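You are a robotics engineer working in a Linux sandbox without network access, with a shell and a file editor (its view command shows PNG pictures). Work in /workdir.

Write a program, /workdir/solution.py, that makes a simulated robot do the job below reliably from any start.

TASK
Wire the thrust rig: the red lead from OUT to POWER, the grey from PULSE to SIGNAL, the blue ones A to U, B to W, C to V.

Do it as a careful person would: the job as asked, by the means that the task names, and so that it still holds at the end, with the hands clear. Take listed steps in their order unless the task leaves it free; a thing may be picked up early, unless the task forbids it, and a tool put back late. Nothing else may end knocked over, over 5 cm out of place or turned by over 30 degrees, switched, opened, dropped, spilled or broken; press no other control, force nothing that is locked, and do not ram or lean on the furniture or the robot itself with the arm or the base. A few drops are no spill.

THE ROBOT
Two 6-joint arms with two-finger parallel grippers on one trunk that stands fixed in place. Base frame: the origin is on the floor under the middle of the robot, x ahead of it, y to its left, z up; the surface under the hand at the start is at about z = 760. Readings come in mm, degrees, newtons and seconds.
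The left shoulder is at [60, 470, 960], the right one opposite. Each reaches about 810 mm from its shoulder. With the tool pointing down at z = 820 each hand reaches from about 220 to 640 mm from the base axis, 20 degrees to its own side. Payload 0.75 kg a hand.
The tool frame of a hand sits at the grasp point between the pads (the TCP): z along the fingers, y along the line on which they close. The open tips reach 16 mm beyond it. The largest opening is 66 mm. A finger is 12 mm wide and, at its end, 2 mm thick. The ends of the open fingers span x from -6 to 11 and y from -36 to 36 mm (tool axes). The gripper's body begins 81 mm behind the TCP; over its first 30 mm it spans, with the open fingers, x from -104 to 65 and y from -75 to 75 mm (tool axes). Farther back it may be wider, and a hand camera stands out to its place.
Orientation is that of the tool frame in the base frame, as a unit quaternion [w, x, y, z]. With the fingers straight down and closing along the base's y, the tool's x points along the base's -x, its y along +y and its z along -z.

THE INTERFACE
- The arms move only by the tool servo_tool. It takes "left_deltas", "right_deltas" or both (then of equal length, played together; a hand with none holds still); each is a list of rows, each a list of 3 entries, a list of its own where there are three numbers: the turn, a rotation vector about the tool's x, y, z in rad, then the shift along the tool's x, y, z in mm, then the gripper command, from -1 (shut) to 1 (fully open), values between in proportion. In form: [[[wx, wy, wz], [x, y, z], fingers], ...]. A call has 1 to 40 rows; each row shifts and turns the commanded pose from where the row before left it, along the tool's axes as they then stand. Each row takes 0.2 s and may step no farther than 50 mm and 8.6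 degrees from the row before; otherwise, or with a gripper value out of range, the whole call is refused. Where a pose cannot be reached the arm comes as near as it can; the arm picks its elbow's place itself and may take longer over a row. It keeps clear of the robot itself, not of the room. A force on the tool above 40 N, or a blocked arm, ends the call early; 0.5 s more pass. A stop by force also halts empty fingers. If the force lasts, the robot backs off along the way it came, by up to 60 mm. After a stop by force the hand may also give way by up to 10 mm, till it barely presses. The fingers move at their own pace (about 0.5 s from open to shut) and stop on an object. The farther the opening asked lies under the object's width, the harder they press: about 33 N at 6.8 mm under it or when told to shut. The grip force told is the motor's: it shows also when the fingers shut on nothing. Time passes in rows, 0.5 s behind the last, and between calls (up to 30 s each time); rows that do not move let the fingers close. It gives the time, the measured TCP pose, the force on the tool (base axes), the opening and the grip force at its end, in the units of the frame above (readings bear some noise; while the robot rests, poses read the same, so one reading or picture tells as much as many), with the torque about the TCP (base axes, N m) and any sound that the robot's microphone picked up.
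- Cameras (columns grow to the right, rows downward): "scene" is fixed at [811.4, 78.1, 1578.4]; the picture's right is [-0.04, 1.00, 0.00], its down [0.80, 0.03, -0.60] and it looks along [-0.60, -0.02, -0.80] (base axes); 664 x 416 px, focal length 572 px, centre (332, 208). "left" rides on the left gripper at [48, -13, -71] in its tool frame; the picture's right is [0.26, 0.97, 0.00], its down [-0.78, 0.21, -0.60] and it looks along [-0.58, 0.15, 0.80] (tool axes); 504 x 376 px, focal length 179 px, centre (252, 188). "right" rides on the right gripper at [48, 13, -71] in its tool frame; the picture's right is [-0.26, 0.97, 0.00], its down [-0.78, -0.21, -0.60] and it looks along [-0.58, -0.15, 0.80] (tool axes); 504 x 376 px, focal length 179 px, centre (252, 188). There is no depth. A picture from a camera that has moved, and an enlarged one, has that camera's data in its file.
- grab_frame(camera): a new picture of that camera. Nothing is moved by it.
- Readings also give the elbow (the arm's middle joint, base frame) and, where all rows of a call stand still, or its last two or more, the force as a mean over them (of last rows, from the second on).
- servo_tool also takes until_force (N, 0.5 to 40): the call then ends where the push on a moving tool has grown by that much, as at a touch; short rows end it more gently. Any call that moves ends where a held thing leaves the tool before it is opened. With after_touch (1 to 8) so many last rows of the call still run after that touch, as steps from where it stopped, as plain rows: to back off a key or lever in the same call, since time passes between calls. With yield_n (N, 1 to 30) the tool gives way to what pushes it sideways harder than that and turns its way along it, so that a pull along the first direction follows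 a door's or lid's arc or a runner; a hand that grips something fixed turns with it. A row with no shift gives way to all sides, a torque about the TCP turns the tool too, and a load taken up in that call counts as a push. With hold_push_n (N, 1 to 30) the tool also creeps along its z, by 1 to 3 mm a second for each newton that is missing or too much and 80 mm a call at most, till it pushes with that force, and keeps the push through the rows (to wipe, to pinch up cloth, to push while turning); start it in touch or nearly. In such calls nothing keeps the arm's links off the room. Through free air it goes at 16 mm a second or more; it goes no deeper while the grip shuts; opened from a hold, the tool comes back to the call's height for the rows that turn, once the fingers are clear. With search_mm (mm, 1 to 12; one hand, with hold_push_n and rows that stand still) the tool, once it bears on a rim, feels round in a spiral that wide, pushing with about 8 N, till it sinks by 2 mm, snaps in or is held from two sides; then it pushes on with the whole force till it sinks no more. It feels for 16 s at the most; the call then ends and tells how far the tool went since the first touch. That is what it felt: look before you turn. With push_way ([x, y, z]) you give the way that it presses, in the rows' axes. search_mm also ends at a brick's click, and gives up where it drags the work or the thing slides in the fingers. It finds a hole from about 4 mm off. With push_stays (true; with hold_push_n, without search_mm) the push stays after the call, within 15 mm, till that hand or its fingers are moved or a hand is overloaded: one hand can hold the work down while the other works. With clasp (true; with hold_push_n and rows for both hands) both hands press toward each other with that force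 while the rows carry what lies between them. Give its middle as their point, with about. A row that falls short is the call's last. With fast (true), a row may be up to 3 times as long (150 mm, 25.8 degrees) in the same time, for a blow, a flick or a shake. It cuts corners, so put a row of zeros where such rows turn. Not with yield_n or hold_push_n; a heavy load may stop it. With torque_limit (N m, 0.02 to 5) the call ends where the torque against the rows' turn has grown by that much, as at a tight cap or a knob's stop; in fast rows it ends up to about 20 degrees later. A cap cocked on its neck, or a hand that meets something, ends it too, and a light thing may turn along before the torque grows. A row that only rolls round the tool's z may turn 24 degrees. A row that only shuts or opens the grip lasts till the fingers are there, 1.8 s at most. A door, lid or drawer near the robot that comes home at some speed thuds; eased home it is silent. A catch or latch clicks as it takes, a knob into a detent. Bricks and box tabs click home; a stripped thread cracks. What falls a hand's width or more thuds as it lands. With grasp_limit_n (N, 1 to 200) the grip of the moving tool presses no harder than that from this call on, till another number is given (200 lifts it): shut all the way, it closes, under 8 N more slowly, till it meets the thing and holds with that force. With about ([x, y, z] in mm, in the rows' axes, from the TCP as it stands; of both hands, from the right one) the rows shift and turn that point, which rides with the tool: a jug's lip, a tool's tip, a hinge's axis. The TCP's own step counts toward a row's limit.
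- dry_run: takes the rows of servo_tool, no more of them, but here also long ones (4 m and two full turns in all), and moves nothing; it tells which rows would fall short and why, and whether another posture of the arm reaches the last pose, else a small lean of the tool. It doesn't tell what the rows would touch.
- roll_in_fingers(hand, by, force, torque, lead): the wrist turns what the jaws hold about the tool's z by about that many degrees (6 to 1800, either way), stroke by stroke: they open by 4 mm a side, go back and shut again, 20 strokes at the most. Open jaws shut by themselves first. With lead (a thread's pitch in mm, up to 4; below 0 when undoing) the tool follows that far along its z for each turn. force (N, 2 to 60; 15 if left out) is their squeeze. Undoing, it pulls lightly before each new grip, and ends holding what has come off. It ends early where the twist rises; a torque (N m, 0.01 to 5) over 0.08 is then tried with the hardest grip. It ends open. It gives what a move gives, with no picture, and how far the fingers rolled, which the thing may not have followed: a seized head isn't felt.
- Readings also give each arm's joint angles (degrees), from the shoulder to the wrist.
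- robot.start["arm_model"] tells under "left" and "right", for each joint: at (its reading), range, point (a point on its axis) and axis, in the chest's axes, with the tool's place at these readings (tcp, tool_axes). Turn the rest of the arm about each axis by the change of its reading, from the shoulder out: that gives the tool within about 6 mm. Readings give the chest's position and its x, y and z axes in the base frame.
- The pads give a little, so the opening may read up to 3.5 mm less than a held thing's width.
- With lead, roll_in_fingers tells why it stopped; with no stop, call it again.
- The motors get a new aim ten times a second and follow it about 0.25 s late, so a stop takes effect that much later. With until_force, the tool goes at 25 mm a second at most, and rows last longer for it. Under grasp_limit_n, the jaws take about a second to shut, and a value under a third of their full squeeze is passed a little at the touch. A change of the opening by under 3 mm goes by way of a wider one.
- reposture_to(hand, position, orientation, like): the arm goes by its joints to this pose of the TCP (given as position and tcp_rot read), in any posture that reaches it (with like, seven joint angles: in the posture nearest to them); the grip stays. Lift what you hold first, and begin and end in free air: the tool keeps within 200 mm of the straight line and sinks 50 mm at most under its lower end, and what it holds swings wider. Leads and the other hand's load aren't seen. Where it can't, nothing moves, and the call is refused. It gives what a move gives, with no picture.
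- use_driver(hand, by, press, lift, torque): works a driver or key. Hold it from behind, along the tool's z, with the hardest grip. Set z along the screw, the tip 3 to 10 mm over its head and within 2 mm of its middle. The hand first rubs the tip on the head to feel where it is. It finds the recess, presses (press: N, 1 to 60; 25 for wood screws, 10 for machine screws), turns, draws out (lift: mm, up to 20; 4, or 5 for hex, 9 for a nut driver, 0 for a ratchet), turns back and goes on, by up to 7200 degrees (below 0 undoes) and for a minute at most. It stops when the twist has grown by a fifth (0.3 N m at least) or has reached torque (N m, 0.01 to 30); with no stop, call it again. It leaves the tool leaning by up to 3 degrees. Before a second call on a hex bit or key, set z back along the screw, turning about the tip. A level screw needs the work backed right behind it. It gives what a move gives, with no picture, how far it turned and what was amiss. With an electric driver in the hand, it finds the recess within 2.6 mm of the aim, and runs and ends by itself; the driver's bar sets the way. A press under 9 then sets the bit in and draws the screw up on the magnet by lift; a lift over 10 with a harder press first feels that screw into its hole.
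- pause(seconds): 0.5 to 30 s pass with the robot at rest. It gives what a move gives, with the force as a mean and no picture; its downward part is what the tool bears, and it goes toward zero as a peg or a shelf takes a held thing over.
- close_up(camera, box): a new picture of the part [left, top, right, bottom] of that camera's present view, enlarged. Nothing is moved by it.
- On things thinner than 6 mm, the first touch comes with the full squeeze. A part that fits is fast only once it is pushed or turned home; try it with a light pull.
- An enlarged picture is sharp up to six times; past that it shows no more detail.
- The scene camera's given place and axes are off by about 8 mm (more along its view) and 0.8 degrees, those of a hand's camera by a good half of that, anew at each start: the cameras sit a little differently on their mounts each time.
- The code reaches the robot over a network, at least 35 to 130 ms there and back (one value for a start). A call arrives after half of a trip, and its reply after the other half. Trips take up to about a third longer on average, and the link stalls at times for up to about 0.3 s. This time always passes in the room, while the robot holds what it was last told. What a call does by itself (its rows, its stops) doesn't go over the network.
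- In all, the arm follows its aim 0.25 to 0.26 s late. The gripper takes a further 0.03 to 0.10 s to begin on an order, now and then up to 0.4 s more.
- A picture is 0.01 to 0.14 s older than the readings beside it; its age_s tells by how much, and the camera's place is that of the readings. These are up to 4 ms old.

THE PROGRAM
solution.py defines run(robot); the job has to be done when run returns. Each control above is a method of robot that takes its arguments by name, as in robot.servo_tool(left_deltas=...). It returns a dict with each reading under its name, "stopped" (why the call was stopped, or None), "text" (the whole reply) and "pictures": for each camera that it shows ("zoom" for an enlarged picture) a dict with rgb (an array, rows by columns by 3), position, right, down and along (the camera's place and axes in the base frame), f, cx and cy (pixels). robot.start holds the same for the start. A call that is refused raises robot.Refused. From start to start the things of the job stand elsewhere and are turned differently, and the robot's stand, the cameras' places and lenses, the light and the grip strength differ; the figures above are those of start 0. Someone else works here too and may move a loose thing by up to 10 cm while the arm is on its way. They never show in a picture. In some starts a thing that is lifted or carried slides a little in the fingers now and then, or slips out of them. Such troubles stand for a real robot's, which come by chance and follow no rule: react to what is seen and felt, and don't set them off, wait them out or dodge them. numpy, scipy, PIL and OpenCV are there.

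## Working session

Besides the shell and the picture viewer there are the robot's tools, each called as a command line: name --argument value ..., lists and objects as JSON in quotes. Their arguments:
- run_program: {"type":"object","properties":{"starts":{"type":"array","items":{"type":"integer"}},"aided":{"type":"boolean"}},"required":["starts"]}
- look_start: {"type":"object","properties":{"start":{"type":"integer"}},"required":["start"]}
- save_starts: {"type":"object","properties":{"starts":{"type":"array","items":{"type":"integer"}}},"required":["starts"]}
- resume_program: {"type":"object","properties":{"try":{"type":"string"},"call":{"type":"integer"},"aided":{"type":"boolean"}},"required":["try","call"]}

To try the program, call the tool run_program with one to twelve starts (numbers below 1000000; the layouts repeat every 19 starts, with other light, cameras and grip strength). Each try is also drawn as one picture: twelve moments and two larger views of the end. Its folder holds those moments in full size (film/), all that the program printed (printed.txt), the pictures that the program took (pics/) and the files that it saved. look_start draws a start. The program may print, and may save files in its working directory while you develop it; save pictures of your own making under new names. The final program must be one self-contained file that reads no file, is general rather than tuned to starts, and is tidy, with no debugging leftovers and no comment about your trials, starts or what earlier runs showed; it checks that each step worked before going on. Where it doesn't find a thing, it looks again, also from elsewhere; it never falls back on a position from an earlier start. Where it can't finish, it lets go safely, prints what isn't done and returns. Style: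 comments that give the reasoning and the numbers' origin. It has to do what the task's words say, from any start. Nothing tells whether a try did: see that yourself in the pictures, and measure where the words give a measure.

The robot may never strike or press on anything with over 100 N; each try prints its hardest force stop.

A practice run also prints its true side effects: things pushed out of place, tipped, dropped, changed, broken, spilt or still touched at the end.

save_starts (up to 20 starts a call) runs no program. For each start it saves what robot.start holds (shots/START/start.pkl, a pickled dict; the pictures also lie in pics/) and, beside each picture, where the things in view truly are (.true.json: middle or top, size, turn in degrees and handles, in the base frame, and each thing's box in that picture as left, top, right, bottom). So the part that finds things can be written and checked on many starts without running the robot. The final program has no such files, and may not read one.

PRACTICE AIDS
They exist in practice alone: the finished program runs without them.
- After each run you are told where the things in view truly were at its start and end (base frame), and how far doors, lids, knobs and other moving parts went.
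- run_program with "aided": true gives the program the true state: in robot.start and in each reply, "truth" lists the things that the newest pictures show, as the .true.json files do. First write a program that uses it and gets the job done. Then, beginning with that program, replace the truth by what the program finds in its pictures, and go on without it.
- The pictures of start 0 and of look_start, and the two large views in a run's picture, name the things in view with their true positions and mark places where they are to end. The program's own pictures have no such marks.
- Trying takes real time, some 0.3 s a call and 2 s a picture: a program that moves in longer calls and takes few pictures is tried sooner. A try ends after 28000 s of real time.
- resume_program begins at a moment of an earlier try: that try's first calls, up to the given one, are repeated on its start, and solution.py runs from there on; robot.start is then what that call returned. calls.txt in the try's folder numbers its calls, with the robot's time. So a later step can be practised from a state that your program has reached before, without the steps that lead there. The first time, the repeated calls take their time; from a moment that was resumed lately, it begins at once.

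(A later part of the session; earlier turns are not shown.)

```bash
cd /workdir && cat src/10_head.py src/20_arm.py src/78_insert.py
```

```text
"""Wire the thrust rig with two soft, poorly calibrated arms.

Units are mm, N and radians unless a name or comment says degrees.
"""
import collections
import contextlib
import functools
import itertools

import cv2
import numpy as np
from scipy import ndimage, sparse
from scipy.sparse import csgraph
from scipy.spatial import cKDTree
from scipy.spatial.transform import Rotation

DEG = np.pi / 180
UP = np.array([0.0, 0.0, 1.0])
TABLE_Z = 760.0

# The rig, measured in rectified pictures: four boxes screwed down in one row, their fronts in one
# plane. Each socket: its colour and its place along the row, leftwards from A.
SOCKETS = {
    "OUT": ("red", 245.0), "PULSE": ("grey", 155.0), "POWER": ("red", 84.0), "SIGNAL": ("grey", 42.0),
    "A": ("blue", 0.0), "B": ("blue", -42.0), "C": ("blue", -84.0),
    "U": ("blue", -151.0), "V": ("blue", -195.0), "W": ("blue", -239.0),
}
LEADS = (("OUT", "POWER"), ("PULSE", "SIGNAL"), ("A", "U"), ("B", "W"), ("C", "V"))  # left socket first
SOCKET_HEIGHT = 35.0
RING_RADIUS = 8.2
HOLE_RADIUS = 3.3


class Trouble(Exception):
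    """A step did not work; the message says what was seen."""


class Stopped(Trouble):
    """The robot ended a move early."""


def unit(v):
    v = np.asarray(v, float)
    return v / np.maximum(np.linalg.norm(v, axis=-1, keepdims=True), 1e-12)


def turn(vector):
    """The matrix of a rotation vector."""
    return cv2.Rodrigues(np.asarray(vector, float))[0]


def turn_vector(matrix):
    return cv2.Rodrigues(matrix)[0].ravel()


def cross(a, b):
    """np.cross without its overhead, which would dominate the kinematics."""
    return a[..., [1, 2, 0]] * b[..., [2, 0, 1]] - a[..., [2, 0, 1]] * b[..., [1, 2, 0]]


def wrap(angle):
    return (angle + np.pi) % (2 * np.pi) - np.pi


def hand_axes(yaw, pitch, roll=0.0):
    """Tool axes of a hand whose camera looks towards yaw, its fingers pitched that way from straight down."""
    return turn(UP * yaw) @ turn([roll, 0, 0]) @ turn([0, -pitch, 0]) @ np.diag([-1.0, 1.0, -1.0])
# ---------------------------------------------------------------------------------------------------
# Arms
# ---------------------------------------------------------------------------------------------------

JOINTS = [0, 1, 3, 4, 5, 6]  # the third of the seven readings is a dummy
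LEVER = np.array([480.0, 500.0, 480.0, 170.0, 200.0, 60.0])  # mm that a held pin moves per radian
FINGER_CORNER = np.array([9.4, 0.0, 16.0])  # of a shut finger's tip, on the camera's side (tool frame)

# What is unknown of an arm, as standard deviations: six joint offsets, six sags (per N m of weight),
# six backlashes (taken up by the weight), the camera's shift and turn on its mount, its focal length.
ARM_SPREAD = np.r_[np.array([0.6, 0.6, 0.6, 2.5, 2.5, 2.5]) * DEG,
                   np.array([1e-3, 0.05, 0.05, 0.3, 0.3, 0.3]) * DEG,
                   np.array([1e-3, 1e-3, 1e-3, 0.1, 0.1, 0.15]) * DEG,
                   [5.0] * 3, [0.4 * DEG] * 3, 0.001]
STIFFNESS = np.array([150e3, 270e3, 380e3, 63e3, 165e3, 60e3])  # N mm per radian, from force against deflection


class Friction:
    """How far each joint's aim has to lead it before it moves, learnt from every move by a Kalman filter.
    The state: by what shift and turn the robot's aim differs from the one reckoned here (it takes only
    steps and never tells their sum), then each joint's extra lead going backwards and going forwards."""

    def __init__(self, arm):
        self.arm = arm
        self.state = np.zeros(18)
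        self.doubt = np.eye(18) * (0.2 * DEG) ** 2
        self.lose_aim()

    def lose_aim(self):
        self.state[:6] = self.doubt[:6] = self.doubt[:, :6] = 0
        self.doubt[:6, :6] = np.diag([6.0] * 3 + [0.8 * DEG] * 3) ** 2

    def model(self, q, way):
        """The usual lead of joints going this way (-1, 0 or 1 each), and what the state adds to it."""
        forwards = (1 + way) / 2
        lifting = 0.3 + 0.17 * self.arm.error_terms(q)[1, 1]  # the shoulder's friction grows with its load
        usual = forwards * [0.15, 0.65, 0.4, 0.15, 0.25, 0.2] - (1 - forwards) * [0.15, lifting, 0.45, 0.15, 0.25, 0.2]
        shifted = np.linalg.inv(self.arm.jacobian(q, np.array([350.0, self.arm.sign * 150, 850])))
        return usual * DEG, np.hstack([shifted, np.diag(1 - forwards), np.diag(forwards)])

    def lead(self, q, way):
        usual, design = self.model(q, way)
        return usual + design @ self.state

    def learn(self, way, distance, noise):
        """After a move of so many mm through free air. A joint that stood still tells little."""
        usual, design = self.model(self.arm.q, way)
        self.doubt[6:, 6:] += np.kron([[1, 0.3], [0.3, 1]], np.eye(6)) * (0.13 * DEG) ** 2 * (distance + 15) / 200
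        spread = design @ self.doubt @ design.T + np.diag(np.where(way, noise, 0.25 * DEG) ** 2)
        gain = self.doubt @ design.T @ np.linalg.inv(spread)
        self.state += gain @ (self.arm.aim - self.arm.q - usual - design @ self.state)
        self.doubt -= gain @ design @ self.doubt


class Arm:
    """One arm: its kinematics as read, its calibration and the pose that it was last told to take."""

    def __init__(self, start, side):
        self.side = side
        self.sign = 1 if side == "left" else -1
        model = start["arm_model"][side]
        chest = np.array(start["chest position"], float)
        self.zero = np.radians(model["at"])[JOINTS]
        self.limits = np.radians(model["range"])[JOINTS]
        self.points = np.array(model["point"])[JOINTS] + chest
        self.axes = unit(np.array(model["axis"])[JOINTS])
        self.tcp = np.array(model["tcp"]) + chest
        self.tool = Rotation.from_matrix(np.array(model["tool_axes"]).T).as_matrix()
        place, axes = picture_pose(start["pictures"][side])
        self.eye_place = self.tool.T @ (place - self.tcp)
        self.eye_axes = self.tool.T @ axes
        self.errors = np.zeros(len(ARM_SPREAD))
        self.friction = Friction(self)
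        self.q = self.zero.copy()
        self.aim = self.zero.copy()
        self.read(start)
        self.opening = self.width

    def chain(self, q):
        """TCP, tool axes, and a point and the direction of each joint's axis."""
        axes, shift = np.eye(3), np.zeros(3)
        points, directions = np.empty((6, 3)), np.empty((6, 3))
        for j in range(6):
            points[j], directions[j] = axes @ self.points[j] + shift, axes @ self.axes[j]
            axes = axes @ turn(self.axes[j] * (q[j] - self.zero[j]))
            shift = points[j] - axes @ self.points[j]
        return axes @ self.tcp + shift, axes @ self.tool, points, directions

    def jacobian(self, q, point=None):
        tcp, _, points, directions = self.chain(q)
        return np.vstack([cross(directions, (tcp if point is None else point) - points).T, directions.T])

    def error_terms(self, q):
        """What offset, sag and backlash are multiplied by. The masses are rough; the fit scales them."""
        tcp, axes, points, directions = self.chain(q)
        masses = ((1, 0.8, (points[1] + points[2]) / 2), (2, 0.7, (points[2] + points[4]) / 2),
                  (5, 1.0, tcp + axes @ [-10, 0, -120]))
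        weight = sum(-0.0098 * mass * cross(directions, centre - points)[:, 2] * (np.arange(6) <= link)
                     for link, mass, centre in masses)
        return np.array([np.ones(6), weight, np.tanh(weight / [1, 1, 1, 0.1, 0.1, 0.02])])

    def true_joints(self, q):
        return q + (self.errors[:18].reshape(3, 6) * self.error_terms(q)).sum(0)

    def pose(self, q=None):
        """Where the tool truly is at these readings."""
        return self.chain(self.true_joints(self.q if q is None else q))[:2]

    def eye(self):
        """The camera's true pose in the tool frame."""
        return self.eye_place + self.errors[18:21], turn(self.errors[21:24]) @ self.eye_axes

    def unbent(self, place, axes, seed):
        """Joint angles of the ideal arm for a pose, in the seed's posture, and how far off they leave it."""
        q = seed.copy()
        for _ in range(40):
            tcp, now, points, directions = self.chain(q)
            miss = np.r_[place - tcp, 200 * turn_vector(axes @ now.T)]
            if np.abs(miss).max() < 0.01:
                break
            jac = np.vstack([cross(directions, tcp - points).T, 200 * directions.T])
            step = np.linalg.solve(jac.T @ jac + 4 * np.eye(6), jac.T @ miss)
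            q += step * min(1.0, 0.5 / np.abs(step).max())
        return q, np.abs(miss).max()

    def solve(self, place, axes):
        """Readings at which the tool truly has this pose, or None. The elbow stays up and the wrist bent
        down, and both stay away from straight, where the robot's own solver would lose the path."""
        place = np.asarray(place, float)
        out = place - 200 * axes[:, 2] - self.points[1]
        bearing = np.arctan2(out[1], out[0])
        yaw = np.arctan2(-axes[0, 1], axes[1, 1])
        seed = np.array([-self.sign * bearing, 0.3, 1.7, 0.0, 1.1, self.sign * wrap(yaw - bearing)])
        true, miss = self.unbent(place, axes, seed)
        true[5] = wrap(true[5])
        q = 2 * true - self.true_joints(true)
        q += true - self.true_joints(q)
        inside = np.all(q > self.limits[:, 0] + 4 * DEG) and np.all(q < self.limits[:, 1] - 4 * DEG)
        return q if miss < 0.05 and inside and q[2] > 32 * DEG and q[4] > 14 * DEG and abs(q[3]) < 110 * DEG else None

    def reach(self, place, axes):
        q = self.solve(place, axes)
        if q is None:
            raise Trouble("the %s arm does not reach %s" % (self.side, np.round(place)))
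        return q

    def read(self, reply):
        """Take a reply's readings. Angles come rounded to 0.1 degrees, which is 1 mm at the hand, so they
        are refined with the TCP's place, which comes to 0.1 mm."""
        q = np.radians(reply[self.side + "_joint angles"])[JOINTS]
        jac = self.jacobian(q)[:3]
        miss = np.array(reply[self.side + "_position"]) - self.chain(q)[0]
        self.q = q + jac.T @ np.linalg.solve(jac @ jac.T + 100.0 ** 2 * np.eye(3), miss)
        self.width = reply[self.side + "_width"]
        self.force = np.array(reply.get(self.side + "_mean force", reply[self.side + "_force"]), float)

    def steps(self, q_from, q_to, step):
        """Aims from one to the other, at most step mm and 7 degrees apart."""
        change = q_to - q_from
        speeds = np.array([self.jacobian(q_from + part * change) @ change for part in (0, 0.5, 1)])
        rows = max(np.linalg.norm(speeds[:, :3], axis=1).max() / step,
                   np.linalg.norm(speeds[:, 3:], axis=1).max() / (7 * DEG))
        return list(np.linspace(q_from, q_to, int(rows) + 2)[1:])

    def row(self, q_from, q_to):
        place, axes = self.chain(q_from)[:2]
        next_place, next_axes = self.chain(q_to)[:2]
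        return [turn_vector(axes.T @ next_axes).tolist(), (axes.T @ (next_place - place)).tolist(),
                float(np.clip(self.opening / 33.0 - 1, -1, 1))]


def picture_pose(picture):
    axes = np.column_stack([picture["right"], picture["down"], picture["along"]])
    return np.array(picture["position"], float), Rotation.from_matrix(axes).as_matrix()


class View:
    """A hand camera's picture with the camera's calibrated pose."""

    def __init__(self, arm, picture):
        self.arm = arm
        self.rgb = np.ascontiguousarray(picture["rgb"], np.uint8)
        self.nominal_f = picture["f"]
        self.centre = np.array([picture["cx"], picture["cy"]]) - 0.5  # pixel centres at whole numbers
        self.width = arm.width
        place, axes = picture_pose(picture)
        tool = axes @ arm.eye_axes.T
        self.q = arm.unbent(place - tool @ arm.eye_place, tool, arm.q)[0]
        self.locate()

    def locate(self):
        self.tcp, self.tool = self.arm.pose(self.q)
        place, axes = self.arm.eye()
        self.place, self.axes = self.tcp + self.tool @ place, self.tool @ axes
        self.f = self.nominal_f * (1 + self.arm.errors[24])

    def fingertip(self, side):
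        return self.tcp + self.tool @ (FINGER_CORNER + [0, side * self.width / 2, 0])

    def project(self, points):
        local = (np.asarray(points) - self.place) @ self.axes
        return local[..., :2] / np.maximum(local[..., 2:], 1e-3) * self.f + self.centre

    def rays(self, pixels):
        flat = (np.asarray(pixels, float) - self.centre) / self.f
        return unit(np.concatenate([flat, np.ones_like(flat[..., :1])], -1) @ self.axes.T)

    def inside(self, pixels, margin=0):
        return np.all((pixels >= margin) & (pixels <= np.array(self.rgb.shape[1::-1]) - 1 - margin), -1)

    def sample(self, points):
        """The colours seen at a two-dimensional array of points."""
        pixels = np.clip(self.project(points), -9999, 9999).astype(np.float32)
        return cv2.remap(self.rgb.astype(np.float32), pixels, None, cv2.INTER_LINEAR, borderMode=cv2.BORDER_REPLICATE)


class Body:
    """Both arms: moves given as joint angles, and pictures."""

    def __init__(self, robot):
        self.robot = robot
        self.left, self.right = self.arms = Arm(robot.start, "left"), Arm(robot.start, "right")
        self.lens = {arm: robot.start["pictures"][arm.side] for arm in self.arms}
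        self.heard = ""

    def other(self, arm):
        return self.right if arm is self.left else self.left

    def play(self, paths):
        """Run equally long lists of joint aims, a row each. Raises Stopped if a call ends early."""
        length = len(next(iter(paths.values())))
        for first in range(0, length, 40):
            rows = {}
            for arm, path in paths.items():
                aims = [arm.aim] + list(path[first:first + 40])
                rows[arm.side + "_deltas"] = [arm.row(a, b) for a, b in zip(aims, aims[1:])]
                arm.aim = np.array(aims[-1])
            short = self.servo(rows)
            if short:
                # The aim is now unknown, but an arm that has come to rest is within its friction of it.
                self.servo({arm.side + "_deltas": [arm.row(arm.q, arm.q)] * 2 for arm in paths})
                for arm in paths:
                    arm.aim = arm.q.copy()
                    arm.friction.lose_aim()
                raise Stopped("a move ended early: " + short)

    def servo(self, rows):
        """One call; returns why it fell short, if it did."""
        try:
            reply = self.robot.servo_tool(**rows)
        except self.robot.Refused as refusal:
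            return "refused, %s" % refusal
        for arm in self.arms:
            arm.read(reply)
        self.heard += str(reply.get("heard", ""))
        short = reply["stopped"] or next((key for key in reply if "out of reach" in key), None)
        log_reply(reply, short)  # DBG
        keep("raw", **{a.side: np.r_[a.aim, a.q, a.force, reply[a.side + "_ft_torque"], a.friction.lead(a.q, np.zeros(6))] for a in self.arms}, heard=reply.get("heard"), short=short)  # DBG
        return short

    def move(self, goals, step=35.0, rest=1, free=True):
        """Go straight in joint space through each arm's list of goals, at most step mm a row. Each joint is
        aimed past its goal so that friction leaves it on it. free: the hand touches nothing at the end."""
        paths, ways, starts = {}, {}, {arm: arm.q.copy() for arm in goals}
        for arm, stations in goals.items():
            path, last = [arm.aim], arm.q
            for goal in np.atleast_2d(stations):
                ways[arm] = np.sign(goal - last) * (np.abs(goal - last) * LEVER > 0.15)
                if len(path) == 1:  # take up the slack first, so that all joints set off together
                    path += arm.steps(arm.aim, last + arm.friction.lead(last, ways[arm]), 35.0)
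                path += arm.steps(path[-1], goal + arm.friction.lead(goal, ways[arm]), step)
                last = goal
            paths[arm] = path[1:]
        length = max(map(len, paths.values())) + rest
        self.play({arm: path + path[-1:] * (length - len(path)) for arm, path in paths.items()})
        for arm in goals if free else ():
            distance = np.abs((arm.q - starts[arm]) * LEVER).max()
            arm.friction.learn(ways[arm], distance, (0.04 + 0.003 * min(step, distance)) * DEG)
            log(2, "moved", round(distance), (arm.jacobian(arm.q) @ (arm.q - np.atleast_2d(goals[arm])[-1]))[:3], (arm.q - np.atleast_2d(goals[arm])[-1]) / DEG, ways[arm].astype(int))  # DBG

    def slide(self, arm, poses, step, free=True):
        """Through poses that lie close together, so that the wrist has no call to turn over."""
        path = [arm.reach(*pose) for pose in poses]
        if np.abs(np.diff([arm.q] + path, axis=0)).max() > 220 * DEG:
            raise Trouble("the %s wrist is at its limit" % arm.side)
        self.move({arm: path}, step, free=free)

    def press(self, arm, point, force):
        """Push at a point with a force. The robot stops at a reading of 40 N, and half of that would be the
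        friction of shoulder and elbow if they moved. So they only hold, and the wrist does the pushing."""
        torques = arm.jacobian(arm.true_joints(arm.q), point)[:3].T @ force
        eased, loaded = (arm.q + arm.friction.lead(arm.q, np.sign(torques) * [1, 0, -0.3, 1, 1, 1]) + part * torques / STIFFNESS
                         for part in (0.4, 1))
        self.play({arm: arm.steps(arm.aim, eased, 12.0) + arm.steps(eased, loaded, 7.0) + [loaded]})

    def grip(self, arm, opening):
        """Work the fingers with the joints eased off, so that the hand neither creeps nor springs."""
        eased = arm.q + arm.friction.lead(arm.q, np.zeros(6))
        self.play({arm: arm.steps(arm.aim, eased, 35.0)})
        arm.opening = opening
        self.play({arm: [eased] * 3})

    def look(self, arm, points=None, margin=0.0):
        """A picture; given points, enlarged to show just them and margin mm around."""
        if points is None:
            return View(arm, self.robot.grab_frame(camera=arm.side)["pictures"][arm.side])
        lens = self.lens[arm]
        size = np.array(lens["rgb"].shape[1::-1], float)
        (tcp, tool), (place, axes) = arm.pose(), arm.eye()
        local = (np.atleast_2d(points) - tcp - tool @ place) @ tool @ axes
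        depth = np.maximum(local[:, 2:], 10.0)
        pixels = local[:, :2] / depth * lens["f"] + [lens["cx"], lens["cy"]]
        pad = margin * lens["f"] * np.linalg.norm(local, axis=1, keepdims=True) / depth ** 2
        low, high = np.clip((pixels - pad).min(0), 0, size), np.clip((pixels + pad).max(0), 0, size)
        half = size / 2 * np.clip(((high - low) / size).max(), 1 / 6, 1)  # sharp up to six times
        middle = np.clip((low + high) / 2, half, size - half)
        box = np.round(np.r_[middle - half, middle + half]).astype(int).tolist()
        return View(arm, self.robot.close_up(camera=arm.side, box=box)["pictures"]["zoom"])

    def look_ahead(self, arm):
        """The upper half of the view, which the fingers leave free, enlarged twice in two pictures."""
        height, width = (side // 2 for side in self.lens[arm]["rgb"].shape[:2])
        parts = [self.robot.close_up(camera=arm.side, box=[left, 0, left + width, height])["pictures"]["zoom"]
                 for left in (0, width)]
        return View(arm, dict(parts[0], rgb=np.hstack([part["rgb"] for part in parts])))
# ---------------------------------------------------------------------------------------------------
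# Putting a plug in
# ---------------------------------------------------------------------------------------------------

HELD_WIDTH = (10.3, 13.3)  # the 13 mm body reads 11.8 between the soft pads; with a cable beside it, more
PRESS_FORCES = (17, 22, 26, 29, 31, 31)  # a plug snaps home at 15 to 30 N
WIGGLE = ((0, 1), (0, 3), (3.5, 1.5), (3.5, -1), (0, -2.5), (-3.5, -1), (-3.5, 1.5), (0, 1))  # about 1 N a mm


class Insertion:
    """A held plug on its way into a socket. held is its pose in the tool frame; places are those of the pin's
    tip, from the hole along the rig's axes."""

    def __init__(self, body, rig, arm, held, name, roll):
        self.body, self.rig, self.arm, self.held = body, rig, arm, held
        self.hole, self.axes, self.pin = rig.socket(name), along_frame(rig.axes[:, 0], roll), PIN_LENGTH[held.colour]
        self.misses = []
        self.name = name  # DBG
        body.heard = ""

    def tip(self):
        return (self.held.carried(*self.arm.pose()).tip - self.hole) @ self.rig.axes

    def lined_up(self, tip):
        tool = self.axes @ self.held.axes.T
        return self.hole + self.rig.axes @ tip - tool @ self.held.tip, tool

    def with_wrist(self, q, tip):
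        """Angles that put the pin's tip there, with the last three joints as in q."""
        arm, q, lever = self.arm, q.copy(), self.held.at(self.pin - max(0, tip[0]))
        for _ in range(4):
            tcp, tool = arm.pose(q)
            jac = arm.jacobian(arm.true_joints(q), tcp + tool @ lever)[:3, :3]
            q[:3] += np.linalg.solve(jac, self.hole + self.rig.axes @ np.r_[min(0, tip[0]), tip[1:]] - tcp - tool @ lever)
        return q

    def advance(self, tips, step, free=False):
        """Only the first three joints move: they keep their direction, so their friction stays put."""
        self.body.move({self.arm: [self.with_wrist(self.arm.q, tip) for tip in np.atleast_2d(tips)]}, step, free=free)
        log(1, "advance", np.atleast_2d(tips)[-1], 0, "->", self.tip(), turn_vector(self.axes.T @ self.held.carried(*self.arm.pose()).axes) / DEG, self.arm.force, "wiggle" * (np.ndim(tips) > 1))  # DBG

    def see_held(self):
        """Find where the plug now sits in the fingers; it may have slid or tipped."""
        view = self.body.look(self.arm, self.held.carried(*self.arm.pose()).at(-12), 20)
        guess = self.held.carried(view.tcp, view.tool)
        seen = fit_held(view, guess)
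        keep("held", v=view, g=guess, f=seen)  # DBG
        log(1, "held", (seen.tip - guess.tip) @ guess.axes, turn_vector(guess.axes.T @ seen.axes) / DEG, seen.support, self.arm.width)  # DBG
        self.held = seen.carried(-view.tool.T @ view.tcp, view.tool.T)

    def take_aim(self):
        """Bring the pin to 5 mm before the hole, look, and return where across the face to go on."""
        body, arm = self.body, self.arm
        body.slide(arm, [self.lined_up([-23, 0, 2])], 12)
        self.see_held()
        # The wrist is set so that the pin is straight when it is deep in, where it would otherwise jam.
        body.move({arm: self.with_wrist(arm.reach(*self.lined_up([self.pin - 4, 0, 0])), [-15, 0, 0])}, 5)
        self.advance([-8.5, 0, 0], 3, free=True)
        self.advance([-5, 0, 0], 2, free=True)
        view = body.look(arm, self.hole, 14)
        offset = pin_offset(view, self.held.carried(view.tcp, view.tool), self.hole, self.rig.axes[:, 1:].T)
        keep("near", v=view, g=self.held.carried(view.tcp, view.tool), name=self.name)  # DBG
        log(1, "pin", None if offset is None else offset @ self.rig.axes, PIN_STATS)  # DBG
        if offset is not None:
            self.held = self.held.carried(view.tool.T @ np.clip(0.9 * offset, -2, 2), np.eye(3))
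        # The likeliest place of the hole, given how many mm the pin's place is in doubt and where it has
        # already stubbed. A pin finds its hole from about a millimetre off.
        places = np.stack(np.meshgrid(*[np.arange(-4, 4.1, 0.2)] * 2), -1)
        chance = (1 + ((places / (1.1 if offset is None else 0.5) / [0.8, 1.2]) ** 2).sum(2) / 4) ** -2.5
        for miss in self.misses:
            chance *= 1 - 0.85 * np.exp(-((places - miss) ** 2).sum(2) / 2)
        return places.reshape(-1, 2)[ndimage.gaussian_filter(chance, 2).argmax()]

    def enter(self, aim):
        """Feel for the hole there; returns whether the pin is in it."""
        for short in (-3, -1.2):
            self.advance(np.r_[short, aim], 2, free=True)
        self.advance(np.r_[4, aim], 1.5)
        self.misses.append(self.tip()[1:])
        if self.tip()[0] < 2.8:  # pushed to all sides in turn, a pin that is on the hole's chamfer slides in
            self.advance([np.r_[6, aim + aside] for aside in WIGGLE], 2.5)
        if self.tip()[0] > 1.8:
            self.advance(np.r_[8, aim], 2)
        return self.tip()[0] > 3.0

    def push(self, aim):
        """On to the end, and ever harder till it snaps."""
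        self.advance(np.r_[self.pin - 1, aim], 3)
        for force in PRESS_FORCES:
            self.body.press(self.arm, self.hole, force * self.rig.axes[:, 0])
            log(1, "advance", np.r_[self.pin + 1, aim], force, "->", self.tip(), turn_vector(self.axes.T @ self.held.carried(*self.arm.pose()).axes) / DEG, self.arm.force, self.body.heard)  # DBG
            if self.snapped():
                return

    def snapped(self):
        """A plug snaps as it comes home and pops as it is drawn out."""
        return self.body.heard.rfind("snap") > self.body.heard.rfind("pop")

    def run(self):
        for attempt in range(7):
            if self.arm.width < HELD_WIDTH[0]:
                raise Trouble("the plug has slipped from the fingers")
            try:
                if self.tip()[0] > -8:
                    keep("near", v=self.body.look(self.arm, self.hole, 14), g=self.held.carried(*self.arm.pose()), name=self.name + " miss")  # DBG
                    self.advance(np.r_[-8, self.tip()[1:]], 4)
                aim = self.take_aim()
                if self.enter(aim):
                    self.misses.pop()
                    self.push(aim)
            except Stopped as stop:
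                log(0, "TROUBLE", stop)  # DBG
                self.misses.clear()
            if self.snapped():
                log(0, "SEATED", self.name, attempt)  # DBG
                return
        raise Trouble("the plug does not go in")
```

```bash
cd /workdir && cat src/80_job.py
```

```text
# ---------------------------------------------------------------------------------------------------
# The job
# ---------------------------------------------------------------------------------------------------

CABLE_WIDTH = (0.5, 4.5)  # a cable reads 1.1 to 2.7


class Job:
    def __init__(self, robot):
        self.body = Body(robot)
        self.arms = self.body.arms
        self.rig = Rig(self.arms)
        self.room = Room(self.rig)
        self.tried = []  # where the fingers have been since the last success
        self.laid = collections.Counter()  # how often a lead has been brought to each lane
        self.pushed = collections.Counter()  # how often each socket's plug has been pressed in again
        self.proud = []
        self.last_trouble = None

    # ----- getting about

    def travel(self, goals, rest=2):
        """Empty hands to their goals, raising the shoulder on the way by as much as the room needs."""
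        paths, share = {}, np.linspace(0, 1, 9)[:, None]
        for arm, goal in goals.items():
            for raised in (0, 3, 6, 10, 15, 22):
                path = arm.q + share * (goal - arm.q) - np.sqrt(4 * share * (1 - share)) * np.eye(6)[1] * raised * DEG
                poses = [arm.pose(q) for q in path]
                gaps = np.array([self.room.clearance(*pose, max(arm.width, arm.opening)) for pose in poses])
                heights = np.array([pose[0][2] for pose in poses]) - self.rig.table
                if (gaps[1:-1].min() >= min(25, gaps[0], gaps[-1])
                        and heights[1:-1].min() >= min(heights[0] + 15, heights[-1] + 15, 100)):
                    break
            paths[arm] = path[1:] if raised else goal
        self.body.move(paths, 45.0, rest)

    def go_alone(self, arm, goal):
        """One hand to its goal, the other out of the way beside its own shoulder."""
        other = self.body.other(arm)
        self.travel({arm: goal, other: self.parked(other)})

    def parked(self, arm):
        return arm.solve([270, arm.sign * 420, 980], hand_axes(0, 10 * DEG))

    # ----- calibration

    def gaze(self, arm, target, azimuth, elevation, distance, roll):
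        """Angles at which the camera sees the target just clear of the fingertips (degrees given)."""
        direction = turn(UP * azimuth * DEG) @ [np.cos(elevation * DEG), 0, -np.sin(elevation * DEG)]
        tool = turn(direction * roll * DEG) @ hand_axes(azimuth * DEG, (73 - elevation) * DEG)
        return arm.solve(target - direction * distance - tool @ arm.eye()[0], tool)

    def find_rig(self):
        blind = list(self.arms)
        for x, y, z, yaw, pitch in ((300, 170, 930, 10, 45), (270, 130, 950, 0, 55), (340, 210, 940, 25, 42),
                                    (250, 220, 920, 20, 55), (330, 130, 960, 0, 38)):
            self.body.move({arm: arm.reach([x, arm.sign * y, z], hand_axes(-arm.sign * yaw * DEG, pitch * DEG))
                            for arm in blind}, rest=2)
            for arm in list(blind):
                view = self.body.look(arm)
                pixels = spot_rings(view)
                log(0, "first", arm.side, len(pixels))  # DBG
                if pixels:
                    self.rig.sightings.append((view, pixels, 1.0))
                    blind.remove(arm)
            if not blind:
                return self.rig.fit(8)
        raise Trouble("the row of sockets is not to be seen")

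    def calibrate(self, arm):
        """The readings are degrees off, so each arm is calibrated on the rings: from far and from many
        sides, then in the postures of plugging in. Last the camera finds its own fingertips."""
        rig, body = self.rig, self.body
        for k, (along, azimuth, elevation, distance, roll) in enumerate((
                (130, 0, 38, 240, 0), (190, 35, 38, 220, 0), (200, -5, 38, 180, 25), (150, -50, 40, 200, -10),
                (0, -40, 35, 230, 10), (20, -15, 50, 190, -20))):
            target = rig.world([0, arm.sign * along, 0])
            q = self.gaze(arm, target, arm.sign * azimuth, elevation, distance, arm.sign * roll)
            if q is not None:
                self.go_alone(arm, q)
                tcp, tool = arm.pose()
                rings = np.array([rig.socket(name) for name in SOCKETS])
                rays = unit(np.vstack([rings, target]) - tcp - tool @ arm.eye()[0])
                facing = (rays[:-1] @ rig.axes[:, 0] > 0.4) & (rays[:-1] @ rays[-1] > 0.8)
                rig.sight(body.look(arm, np.vstack([rings[facing], target]), 16), 16 if k < 4 else 8)
        for name in ("A", "POWER", "PULSE", "OUT") if arm.sign > 0 else ("B", "C", "U", "W"):
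            tools = [hand_axes(0, 25 * DEG, -arm.sign * roll * DEG) for roll in (0, 10, 20, 30)]
            postures = [arm.solve(rig.socket(name) + rig.axes @ [-40, 0, 25] - tool @ PAD, tool) for tool in tools]
            for q in sorted((q for q in postures if q is not None), key=lambda q: -min(q[2], 72 * DEG))[:1]:
                self.go_alone(arm, q)
                rig.sight(body.look(arm, rig.socket(name), 25), 6, [name])
        self.go_alone(arm, arm.reach(rig.world([-130, arm.sign * 350, 90]), hand_axes(-arm.sign * 20 * DEG, 0)))
        for opening in (66, 40):
            body.grip(arm, opening)
            tcp, tool = arm.pose()
            view = body.look(arm, [tcp + tool @ [6, side * opening / 2, 14] for side in (-1, 1)], 10)
            corners = finger_corners(view)
            if corners:
                rig.sightings.append((view, corners, 0.7))
                rig.fit()
        log(0, "calibrated", rig.state, arm.errors[18:21], np.array(rig.misses) * 200)  # DBG

    # ----- looking over the table

    def vantage(self, arm, ahead, aside, slant):
        """Angles that put the camera high over the table, its picture's long side along the row."""
        down = np.array([np.cos(slant), 0, np.sin(slant)])
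        along = np.array([np.sin(slant), 0, -np.cos(slant)])
        tool = np.column_stack([[0, 1, 0], down, along]) @ arm.eye()[1].T
        wanted = self.rig.world([ahead, arm.sign * aside, 285 - SOCKET_HEIGHT])
        easy = np.array([330, arm.sign * 350, wanted[2]])
        for place in np.linspace(wanted, easy, 15):
            q = arm.solve(place - tool @ arm.eye()[0], tool)
            if q is not None:
                return q
        raise Trouble("the %s camera cannot be put over the table" % arm.side)

    def survey(self, offset=0.0):
        """Both hands look down from several places. Most cables run along the row, so their heights come from
        views at different distances from it; the last is for what hangs over the table's edge. offset moves
        all of them, for a second opinion."""
        views = []
        for arm in self.arms:
            arm.opening = 6.0  # nearly shut, the fingers hide least
        places = (-50, 200, 21), (-120, 380, 40), (-230, 310, 38), (-265, 135, 58), (-110, 150, 18)
        for ahead, aside, slant in places:
            self.travel({arm: self.vantage(arm, ahead - offset / 2 - 12 * arm.sign, aside + offset, (slant + 2 * arm.sign) * DEG)
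                         for arm in self.arms})
            views += [self.body.look_ahead(arm) for arm in self.arms]
        keep("survey", views=views, filled=sorted(self.room.filled))  # DBG
        keep("end", rig=self.rig.state, errors={a.side: a.errors for a in self.arms})  # DBG
        survey = Survey(self.rig, views, self.room.filled)
        log(0, "SURVEY m%.0f rss%d" % (survey.margin, __import__("resource").getrusage(0).ru_maxrss / 1e3), " ".join("%s%s(%d,%d,%.1f|%d s%.2f L%d/%d)" % (p.colour[0], p.socket or "", *(self.rig.local(p.middle) + [0, 0, 35]), p.heading / DEG, p.support, path_lengths(p.cable)[-1], p.bends) for p in survey.plugs))  # DBG
        return survey

    # ----- taking and laying down

    def hover(self, arm, grasp):
        self.tried.append(grasp.pad)
        arm.opening = grasp.opening
        self.go_alone(arm, arm.reach(*grasp.pose(HOVER)))

    def descend(self, arm, grasp, plug):
        """Open fingers round a plug. It is looked at twice on the way, which shows whether it is still there
        and, from the two heights, exactly where."""
        self.hover(arm, grasp)
        views, seen = [], plug
        for above in (16.0, 0.0):
            views.append(self.body.look(arm, seen.at(-15), 28))
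            masks = {view: behind_fingers(view, 1.5) for view in views}
            seen = fit_plug(plug, views, [3, 3, 1, 3, 3, 8], (4, 3, 2, 1.5, 1, 1),
                            lambda view, points: pixel_values(masks[view], view.project(points)) > 0)
            keep("hover", v=views[-1], g=plug, f=seen)  # DBG
            log(1, "hover", seen.middle - plug.middle, seen.middle[2] - self.rig.table, seen.axes[2, :2] / DEG, seen.support)  # DBG
            if seen.support < 0.35:  # gone, or in shade too deep for an outline
                if likeness(views[-1].sample([plug.at(np.arange(-30.0, -2))]), plug.colour).mean() < 0.4:
                    raise Trouble("the %s plug is not where it was" % plug.colour)
                seen = plug
            there = grasp.moved(plug.middle, np.r_[seen.middle[:2], plug.middle[2]], wrap(seen.heading - plug.heading))
            self.body.slide(arm, [there.pose(above)], 12 if above else 5, free=bool(above))
        log(1, "down", (arm.pose()[0] - there.pose()[0]) @ there.frame)  # DBG
        return there, seen

    def take_cable(self, arm, grasp, plug):
        """Pinch a plug's cable, if a look from above shows that it is still there."""
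        self.hover(arm, grasp)
        view = self.body.look(arm, grasp.pad, 35)
        cable = np.vstack([end.cable for end in ends(plug)])
        piece = cable[np.linalg.norm(cable - grasp.pad, axis=1) < 30]
        shifts = np.array(list(itertools.product(np.arange(-4, 4.1), np.arange(-4, 4.1), [0])))
        shares = likeness(view.sample(piece + shifts[:, None]), plug.colour).mean(1)
        keep("hover", v=view, pts=piece)  # DBG
        log(1, "cable seen", shares.max(), shares ** 4 @ shifts / (shares ** 4).sum())  # DBG
        if shares.max() < 0.5:
            raise Trouble("the %s cable is not where it was" % plug.colour)
        grasp = grasp.moved(np.zeros(3), np.average(shifts, 0, shares ** 4), 0.0)
        self.body.slide(arm, [grasp.pose(12)], 14)
        self.body.slide(arm, [grasp.pose(-0.5)], 5, free=False)
        log(1, "down", (arm.pose()[0] - grasp.pose()[0]) @ grasp.frame)  # DBG
        self.body.grip(arm, 0)
        log(0, "cable width", arm.width)  # DBG
        if not CABLE_WIDTH[0] < arm.width < CABLE_WIDTH[1]:
            width = arm.width
            self.let_go(arm, max(grasp.opening, width + 6), grasp.frame[:, 2])
            raise Trouble("the fingers closed to %.1f mm, which is not one cable" % width)

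    def let_go(self, arm, opening, up):
        """Open just enough, and leave the way the fingers came."""
        self.body.grip(arm, opening)
        tcp, tool = arm.pose()
        self.body.slide(arm, [(tcp + up * height, tool) for height in (20, 45)], 12)

    def take(self, arm, grasp, plug):
        """Grasp a plug; returns its pose in the tool frame."""
        grasp, seen = self.descend(arm, grasp, plug)
        self.body.grip(arm, 0)
        log(0, "width", arm.width)  # DBG
        if not HELD_WIDTH[0] < arm.width < HELD_WIDTH[1]:
            width = arm.width
            keep("held", v=self.body.look(arm, seen.middle, 30), g=seen, f=None)  # DBG
            self.let_go(arm, max(grasp.opening, width + 6), grasp.frame[:, 2])
            raise Trouble("the fingers closed to %.1f mm, which is not a plug held squarely" % width)
        # Closing centres the plug between the pads and squares it to them; its other three freedoms stay.
        tcp, tool = arm.pose()
        pin = unit(tool.T @ seen.axes[:, 0] * [1, 0, 1])
        middle = tool.T @ (seen.middle - tcp) * [1, 0, 1]
        held = Plug(plug.colour, middle + pin * BODY_LENGTH / 2, np.column_stack([pin, [0, 1, 0], np.cross(pin, [0, 1, 0])]))
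        if not plug.socket and box_distance(self.rig.local(seen.tip), BOXES) < -1:  # left half in one
            self.body.slide(arm, [(tcp - 16 * self.rig.axes[:, 0], tool)], 4)
        return held

    def carry(self, arm, up, tcp, tool):
        """Lift a plug, bring it well away from the boxes, and over to a pose at the same height. A cable that
        is pushed curls up, so a plug that has to go backwards is mostly turned before it travels."""
        start, axes = arm.pose()
        high = start + up * max(10, self.rig.table + 60 - (start + axes @ PAD)[2])
        here, there = self.rig.local([high + axes @ PAD, tcp + tool @ PAD])
        away = high - self.rig.axes[:, 0] * max(0, 55 + here[0])
        forwards = ramp(unit(there - here) @ -axes[:, 0], -0.3, 0.6)
        turned = arm.pose(arm.q + (0.7 - 0.45 * forwards) * (arm.reach(tcp, tool) - arm.q))[1]
        midway = here + (0.2 + 0.45 * forwards) * (there - here)
        midway[0] = min(midway[0], 0.85 * here[0], there[0])
        poses, last = [(start + up * 10, axes), (high, axes)], arm.q
        for pose in (away, axes), (self.rig.world(midway) - turned @ PAD, turned):
            q = arm.solve(*pose)
            if q is not None and abs(q[5] - last[5]) < np.pi:  # else it lies past the end of the wrist's range
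                poses, last = poses + [pose], q
        self.body.slide(arm, poses + [(tcp, tool)], 18)

    def shift(self, plug, arm, grasp, there):
        self.take(arm, grasp, plug)
        self.carry(arm, grasp.frame[:, 2], *there.pose(HOVER))
        self.body.slide(arm, [there.pose(14)], 14)
        self.body.slide(arm, [there.pose()], 6, free=False)
        self.let_go(arm, 22, UP)

    def drag(self, plug, arm, grasp, there):
        self.take_cable(arm, grasp, plug)
        self.body.slide(arm, [(tcp, grasp.pose()[1]) for tcp in np.linspace(grasp.pose(8)[0], there.pose(4)[0], 5)], 12)
        self.let_go(arm, 14, grasp.frame[:, 2])

    def move_lead(self, plug, arm, grasp, path):
        self.take_cable(arm, grasp, plug)
        self.body.move({arm: path[:-1]}, 16.0)
        self.body.move({arm: path[-1]}, 10.0, free=False)
        self.let_go(arm, 16, UP)

    # ----- plugging in

    def plug_in(self, plug, name, arm, grasp, roll):
        log(0, "PLUG", name, self.rig.local(plug.middle)[:2], "cost", grasp.cost, arm.side, "pitch", round(grasp.pitch / DEG), "open", grasp.opening, "pad", ((grasp.pad - plug.place) @ grasp.frame)[::2], "lean", round(grasp.frame[2, 1] / DEG), "roll", round(roll / DEG))  # DBG
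        insertion = Insertion(self.body, self.rig, arm, self.take(arm, grasp, plug), name, roll)
        # No farther from the boxes than the plug lay, or its cable would sweep over what lies in front.
        self.carry(arm, grasp.frame[:, 2], *insertion.lined_up([np.clip(self.rig.local(plug.middle)[0] + 10, -70, -40), 0, 25]))
        self.body.slide(arm, [insertion.lined_up([-32, 0, 18])], 14)
        insertion.run()
        self.room.filled.add(name)
        self.tried.clear()
        self.let_go(arm, 21, insertion.axes[:, 2])

    def push_home(self, planner, plug):
        """Press in again a plug that stands out of its socket. It snaps only if it was far out."""
        name = plug.socket
        self.pushed[name] += 1
        self.room.filled.remove(name)  # it is no obstacle to its own grasp
        arm = min(self.arms, key=lambda arm: planner.seat(arm, name, 20 * DEG)[0])
        self.room.filled.add(name)
        roll = planner.seat(arm, name, 20 * DEG)[1]
        if roll is None:
            raise Trouble("the plug in %s cannot be got at" % name)
        log(0, "PUSH", name, self.rig.local(plug.place)[0], arm.side, round(roll / DEG))  # DBG
        frame = along_frame(self.rig.axes[:, 0], roll)
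        held = self.take(arm, Grasp(plug.middle - 2 * frame[:, 2], frame, 20 * DEG, 24, 0), plug)
        insertion = Insertion(self.body, self.rig, arm, held, name, roll)
        try:
            insertion.push(insertion.tip()[1:])
        finally:
            self.let_go(arm, 21, frame[:, 2])

    # ----- deciding

    def begin_lead(self, planner, lead, patient):
        """Bring one of the loose leads to its lane, or, once they all lie well, put this one's first end in."""
        dispatcher = Dispatcher(planner, LEADS[LEADS.index(lead):], self.laid)
        move = dispatcher.next_to_move()
        if move is not None:
            log(0, "TOW" if len(move[3]) == 6 else "LAY", move[0][0], self.rig.local(move[2].pad)[:2], "cost", move[2].cost, move[1].side, "pitch", round(move[2].pitch / DEG))  # DBG
            self.move_lead(dispatcher.roles[move[0]], *move[1:])
            self.laid[dispatcher.lanes[move[0]]] += 1
            return self.tried.clear()
        if lead not in dispatcher.roles:
            raise Trouble("no loose lead for %s and %s is to be seen" % lead)
        cost, plug, name = dispatcher.first_end(dispatcher.roles[lead], lead)
        log(1, "first end", cost)  # DBG
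        self.work_on(planner, plug, name, patient)

    def work_on(self, planner, plug, name, patient):
        """Put a plug in, or first bring it to where it can be grasped well."""
        cost, *way = planner.direct(plug, name)
        if cost > 4:
            shift, drag = (plan(plug, self.room.filled, name) for plan in (planner.shift, planner.drag))
            log(0, "HARD", name, self.rig.local(plug.middle), cost, shift[0], drag[0], *[self.rig.local(g.pad) for w in (shift, drag) for g in w[2:] if g])  # DBG
            if min(shift[0], drag[0]) + (2 if patient else 6) < cost:
                return self.shift(plug, *shift[1:]) if shift[0] < drag[0] else self.drag(plug, *drag[1:])
        if cost == np.inf:
            raise Trouble("the plug for %s cannot be got at" % name)
        self.plug_in(plug, name, *way)

    def fetch_end(self, planner, first, name):
        """A lead's second plug is out of sight, so pull at its cable from where that was last seen."""
        cable = first.cable[::-1]
        way = unit(cable[0] - resample(cable, 12.0))
        plug = lying_plug(first.colour, cable[0] + 20 * way, np.arctan2(way[1], way[0]))
        plug.cable, plug.mate, plug.traced = cable, first, True
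        cost, *way = planner.drag(plug, self.room.filled, name)
        log(0, "FETCH", name, self.rig.local(plug.middle), cost)  # DBG
        if cost > 12:
            raise Trouble("the plug for %s is not to be seen" % name)
        self.drag(plug, *way)

    def step(self, planner, lead, patient, troubles):
        """One thing towards this lead, after so many troubles in a row. A survey that leaves something open
        is first repeated."""
        colour = SOCKETS[lead[0]][0]
        plugs = [plug for plug in planner.survey.plugs if plug.colour == colour]
        if not troubles and len(plugs) < PLUG_COUNT[colour]:
            raise Trouble("a %s plug is not to be seen" % colour)
        if not self.room.filled & set(lead):
            return self.begin_lead(planner, lead, patient)
        name = lead[lead[0] in self.room.filled]
        first = next((plug for plug in plugs if plug.socket in lead), None)
        # The other end is the one that the cable leads to, or else the loose plug that has no loose mate.
        loose = [plug for plug in plugs if not plug.socket]
        single = [plug for plug in loose if not (plug.traced and plug.mate in loose)]
        if len(single) != 1 and first is not None and first.mate in loose and (first.traced or troubles):
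            single = [first.mate]
        if not single and first is not None and troubles > 1:
            return self.fetch_end(planner, first, name)
        if len(single) != 1:
            raise Trouble("it is not clear which plug is meant for %s" % name)
        self.work_on(planner, single[0], name, patient)

    def recount(self, survey):
        """Strike off a socket whose plug is gone and whose ring lies bare, and note the plugs that stand out.
        That is seen to 1 mm, seldom 3, so more is allowed of one that has been pressed in again."""
        for name in self.room.filled - {plug.socket for plug in survey.plugs}:
            if any(self.rig.measure_ring(view, name, 3) is not None for view in survey.views):
                log(0, "LOST", name)  # DBG
                self.room.filled.remove(name)
        self.proud = [plug for plug in survey.plugs
                      if plug.socket and -self.rig.local(plug.place)[0] > (3.8 if self.pushed[plug.socket] else 2.6)]

    def unwired(self):
        return [lead for lead in LEADS if not self.room.filled >= set(lead)]

    def free_hands(self):
        """After trouble: lay down what is still held, in the middle of the free strip, and lift the hand."""
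        for arm in (arm for arm in self.arms if arm.opening == 0):
            tcp, tool = arm.pose()
            x, _, z = self.rig.local(tcp + tool @ PAD)
            with contextlib.suppress(Trouble):
                if arm.width > CABLE_WIDTH[0] and z > 16 - SOCKET_HEIGHT:
                    back = tcp - self.rig.axes[:, 0] * (x + 90)
                    self.body.slide(arm, [(back, tool), (back - UP * (z + SOCKET_HEIGHT - 16), tool)], 10, free=False)
            with contextlib.suppress(Trouble):
                self.let_go(arm, 22, UP)

    def wire(self):
        self.find_rig()
        for arm in self.arms:
            self.calibrate(arm)
        troubles, steps, given_up = 0, collections.Counter(), []
        while len(given_up) < 2:
            steps[len(self.room.filled)] += 1
            if troubles > 5 or steps[len(self.room.filled)] > (9 if self.room.filled else 18):
                given_up += [lead for lead in self.unwired() if lead not in given_up][:1] or [None]
                troubles = steps[len(self.room.filled)] = 0
                log(0, "GIVEN UP", given_up)  # DBG
            try:
                planner = Planner(self.room, self.survey(25 * (troubles % 3)), self.tried)
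                self.recount(planner.survey)
                proud = [plug for plug in self.proud if self.pushed[plug.socket] < 3]
                leads = [lead for lead in self.unwired() if lead not in given_up]
                if proud:
                    self.push_home(planner, proud[0])
                elif leads:
                    self.step(planner, leads[0], not self.room.filled or steps[len(self.room.filled)] < 5, troubles)
                else:
                    break
                troubles = 0
            except (Trouble, ValueError, IndexError) as trouble:  # the latter two: a fit that found no data
                log(0, "TROUBLE", trouble if isinstance(trouble, Trouble) else "EXC " + __import__("traceback").format_exc())  # DBG
                troubles, self.last_trouble = troubles + 1, trouble
                self.free_hands()


def run(robot):
    job = Job(robot)
    try:
        job.wire()
    except Trouble as trouble:
        job.last_trouble = trouble
    with contextlib.suppress(Trouble):
        job.travel({arm: job.parked(arm) for arm in job.arms})
    if job.unwired():
        print("Not wired: %s. Last trouble: %s." % (", ".join(map(" to ".join, job.unwired())), job.last_trouble))
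    for plug in job.proud:
        print("The plug in %s is not fully home." % plug.socket)
    if not job.unwired() and not job.proud:
        print("All five leads are wired.")
```

```bash
cd /workdir && cat ins.py ist.py raw.py; grep -l EXC runs/023*/log.txt; for r in runs/023*; do echo $r $(grep -o 'rss[0-9]*' $r/log.txt | sort -u | tail -1); done
```

```text
"""ins.py run-glob [names]: one line per insertion attempt (only plugs that needed several unless ALL=1)"""
import sys,re,glob,os
for d in sorted(glob.glob('runs/'+sys.argv[1])):
    if not os.path.exists(d+'/log.txt'):continue
    cur=[];lines=[];pin=held=name=None
    def out(res):
        pre=[c for c in cur if c[0]<0];post=[c for c in cur if c[0]>0]
        if post and pre:lines.append(' '.join(map(str,(d[-2:],post[0][5],name,res,'held',held,'pin',pin,'aim',post[0][1],'pre',pre[-1][2],'stub',post[0][2][1:],'|',' '.join('%.1f'%c[2][0] for c in post),'|',post[-1][2][1:],'ang',post[-1][3]))).replace(', ',' '))
        cur.clear()
    def flush():
        if (len(lines)>1 or os.environ.get('ALL')) and (len(sys.argv)<3 or name in sys.argv[2:]):print('\n'.join(lines))
        lines.clear()
    for l in open(d+'/log.txt'):
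        if ' advance ' in l:
            g=re.findall(r'\[([^\]]*)\]',l);v=[[round(float(x),1) for x in s.split()] for s in g[1:5]]
            cur.append((v[0][0],v[0][1:],v[1],v[2],v[3],g[0].split()[0]))
            if v[0][0]==-8:cur.pop();out('MISS')
        elif '] pin ' in l:pin=None if 'pin None' in l else [round(float(x),1) for x in re.findall(r'\[([^\]]*)\]',l)[1].split()][1:]
        elif '] held ' in l:held=[round(float(x),1) for x in re.findall(r'\[([^\]]*)\]',l)[1].split()]
        elif '] PLUG ' in l or '] PUSH ' in l:out('?');flush();name=l.split()[4]
        elif 'SEATED' in l:out('OK')
        elif 'TROUBLE' in l:out('TROUBLE')
    flush()
"""ist.py glob...: statistics of insertion attempts"""
import sys,re,glob,numpy as np
np.set_printoptions(precision=2,suppress=True,linewidth=200)
R=[]
for d in sorted(sum([glob.glob('runs/'+a) for a in sys.argv[1:]],[])):
    for l in open(d+'/log.txt'):
        g=[[float(x) for x in s.split()] for s in re.findall(r'\[([-\d. e]*)\]',l)]
        if ' PLUG ' in l:name=l.split()[4];side='left' if ' left ' in l else 'right';n=0
        elif '] held ' in l:R.append(dict(run=d,name=name,side=side,n=n,pin=None,adv=[],held=g[0],ok=0));n+=1
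        elif '] pin ' in l and 'None' not in l:R[-1]['pin']=g[0][1:]
        elif ' advance ' in l:R[-1]['adv'].append(g)
        elif 'SEATED' in l:R[-1]['ok']=1;R[-1]['force']=l.split()[-1]
col=lambda n:'red' if n in('OUT','POWER') else 'grey' if n in('PULSE','SIGNAL') else 'blue'
import collections
for c,s in(('red','left'),('grey','left'),('grey','right'),('blue','left'),('blue','right')):
    S=[r for r in R if col(r['name'])==c and r['side']==s and len(r['adv'])>4]
    if not S:continue
    for r in S:
        r['in']=max(a[1][0] for a in r['adv'])>5.5;r['pre']=[a for a in r['adv'] if -2<a[0][0]<0][-1]
    f=[r for r in S if r['n']==0];P=np.array([r['pin'] for r in f if r['pin']])
    E=np.array([[a[1][1:] for a in r['adv'] if a[1][0]>2.5][0] for r in f if r['in']])
    pre=np.array([np.subtract(r['pre'][1],r['pre'][0]) for r in S])
    print(c,s,'first',sum(r['in'] for r in f),'/',len(f),'later',sum(r['in'] for r in S if r['n']),'/',len(S)-len(f),'pin n',len(P),P.mean(0),P.std(0),'entry',E.mean(0),E.std(0),'pre',pre.mean(0),pre.std(0),dict(collections.Counter(r.get('force') for r in S if r['in'])))
    print('   miss pre',[(round(r['pre'][1][1],1),round(r['pre'][1][2],1),r['pin'] and round(r['pin'][1],1)) for r in f if not r['in']])
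import sys
from viz import *
run,side,a,b=sys.argv[1],sys.argv[2],int(sys.argv[3]),int(sys.argv[4])
K,arms,rig=scene('runs/'+run);arm=arms[side]
L={int(l.split()[1][1:]):l for l in open('runs/%s/log.txt'%run) if ' advance ' in l}
for r in K['raw']:
    if a<=r['call']<=b:
        d=r[side];aim,q,W,l0=d[:6],d[6:12],d[12:18]*[1,1,1,1e3,1e3,1e3],d[18:]
        tau=-arm.jacobian(q).T@W/1e3
        s=L.get(r['call'],'').split('advance')[-1].split('] [')[0].replace('  ',' ').replace('  ',' ')
        print(r['call'],((aim-q-l0)/DEG).round(1),tau.round(1),W[:3].round(),s,r['heard'] or '','STOP' if r['short'] else '')
runs/023_start61 rss392
runs/023_start62 rss392
runs/023_start63 rss410
runs/023_start64 rss370
runs/023_start65 rss393
runs/023_start66 rss383
runs/023_start67 rss369
runs/023_start68 rss439
runs/023_start69 rss434
runs/023_start70 rss369
runs/023_start71 rss411
runs/023_start72 rss375
```

```bash
cd /workdir && grep -v SURVEY runs/023_start68/log.txt | awk '$1+0>=448 && $1+0<=545' | cut -c1-200 | grep -v moved | head -90; head -3 runs/023_start68/log.txt
```

```text
2 [1 3s] moved 389 [1.41 0.89 1.53] [ 0.04  0.02 -0.09 -0.47  0.61  0.24] [ 1 -1  1 -1 -1  1]
2 [1 3s] moved 565 [-2.18 -2.19  3.03] [ 0.21 -0.94  0.43  0.43  0.25  0.02] [ 1 -1  1 -1 -1  1]
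0 [2 3s] first left 10
```

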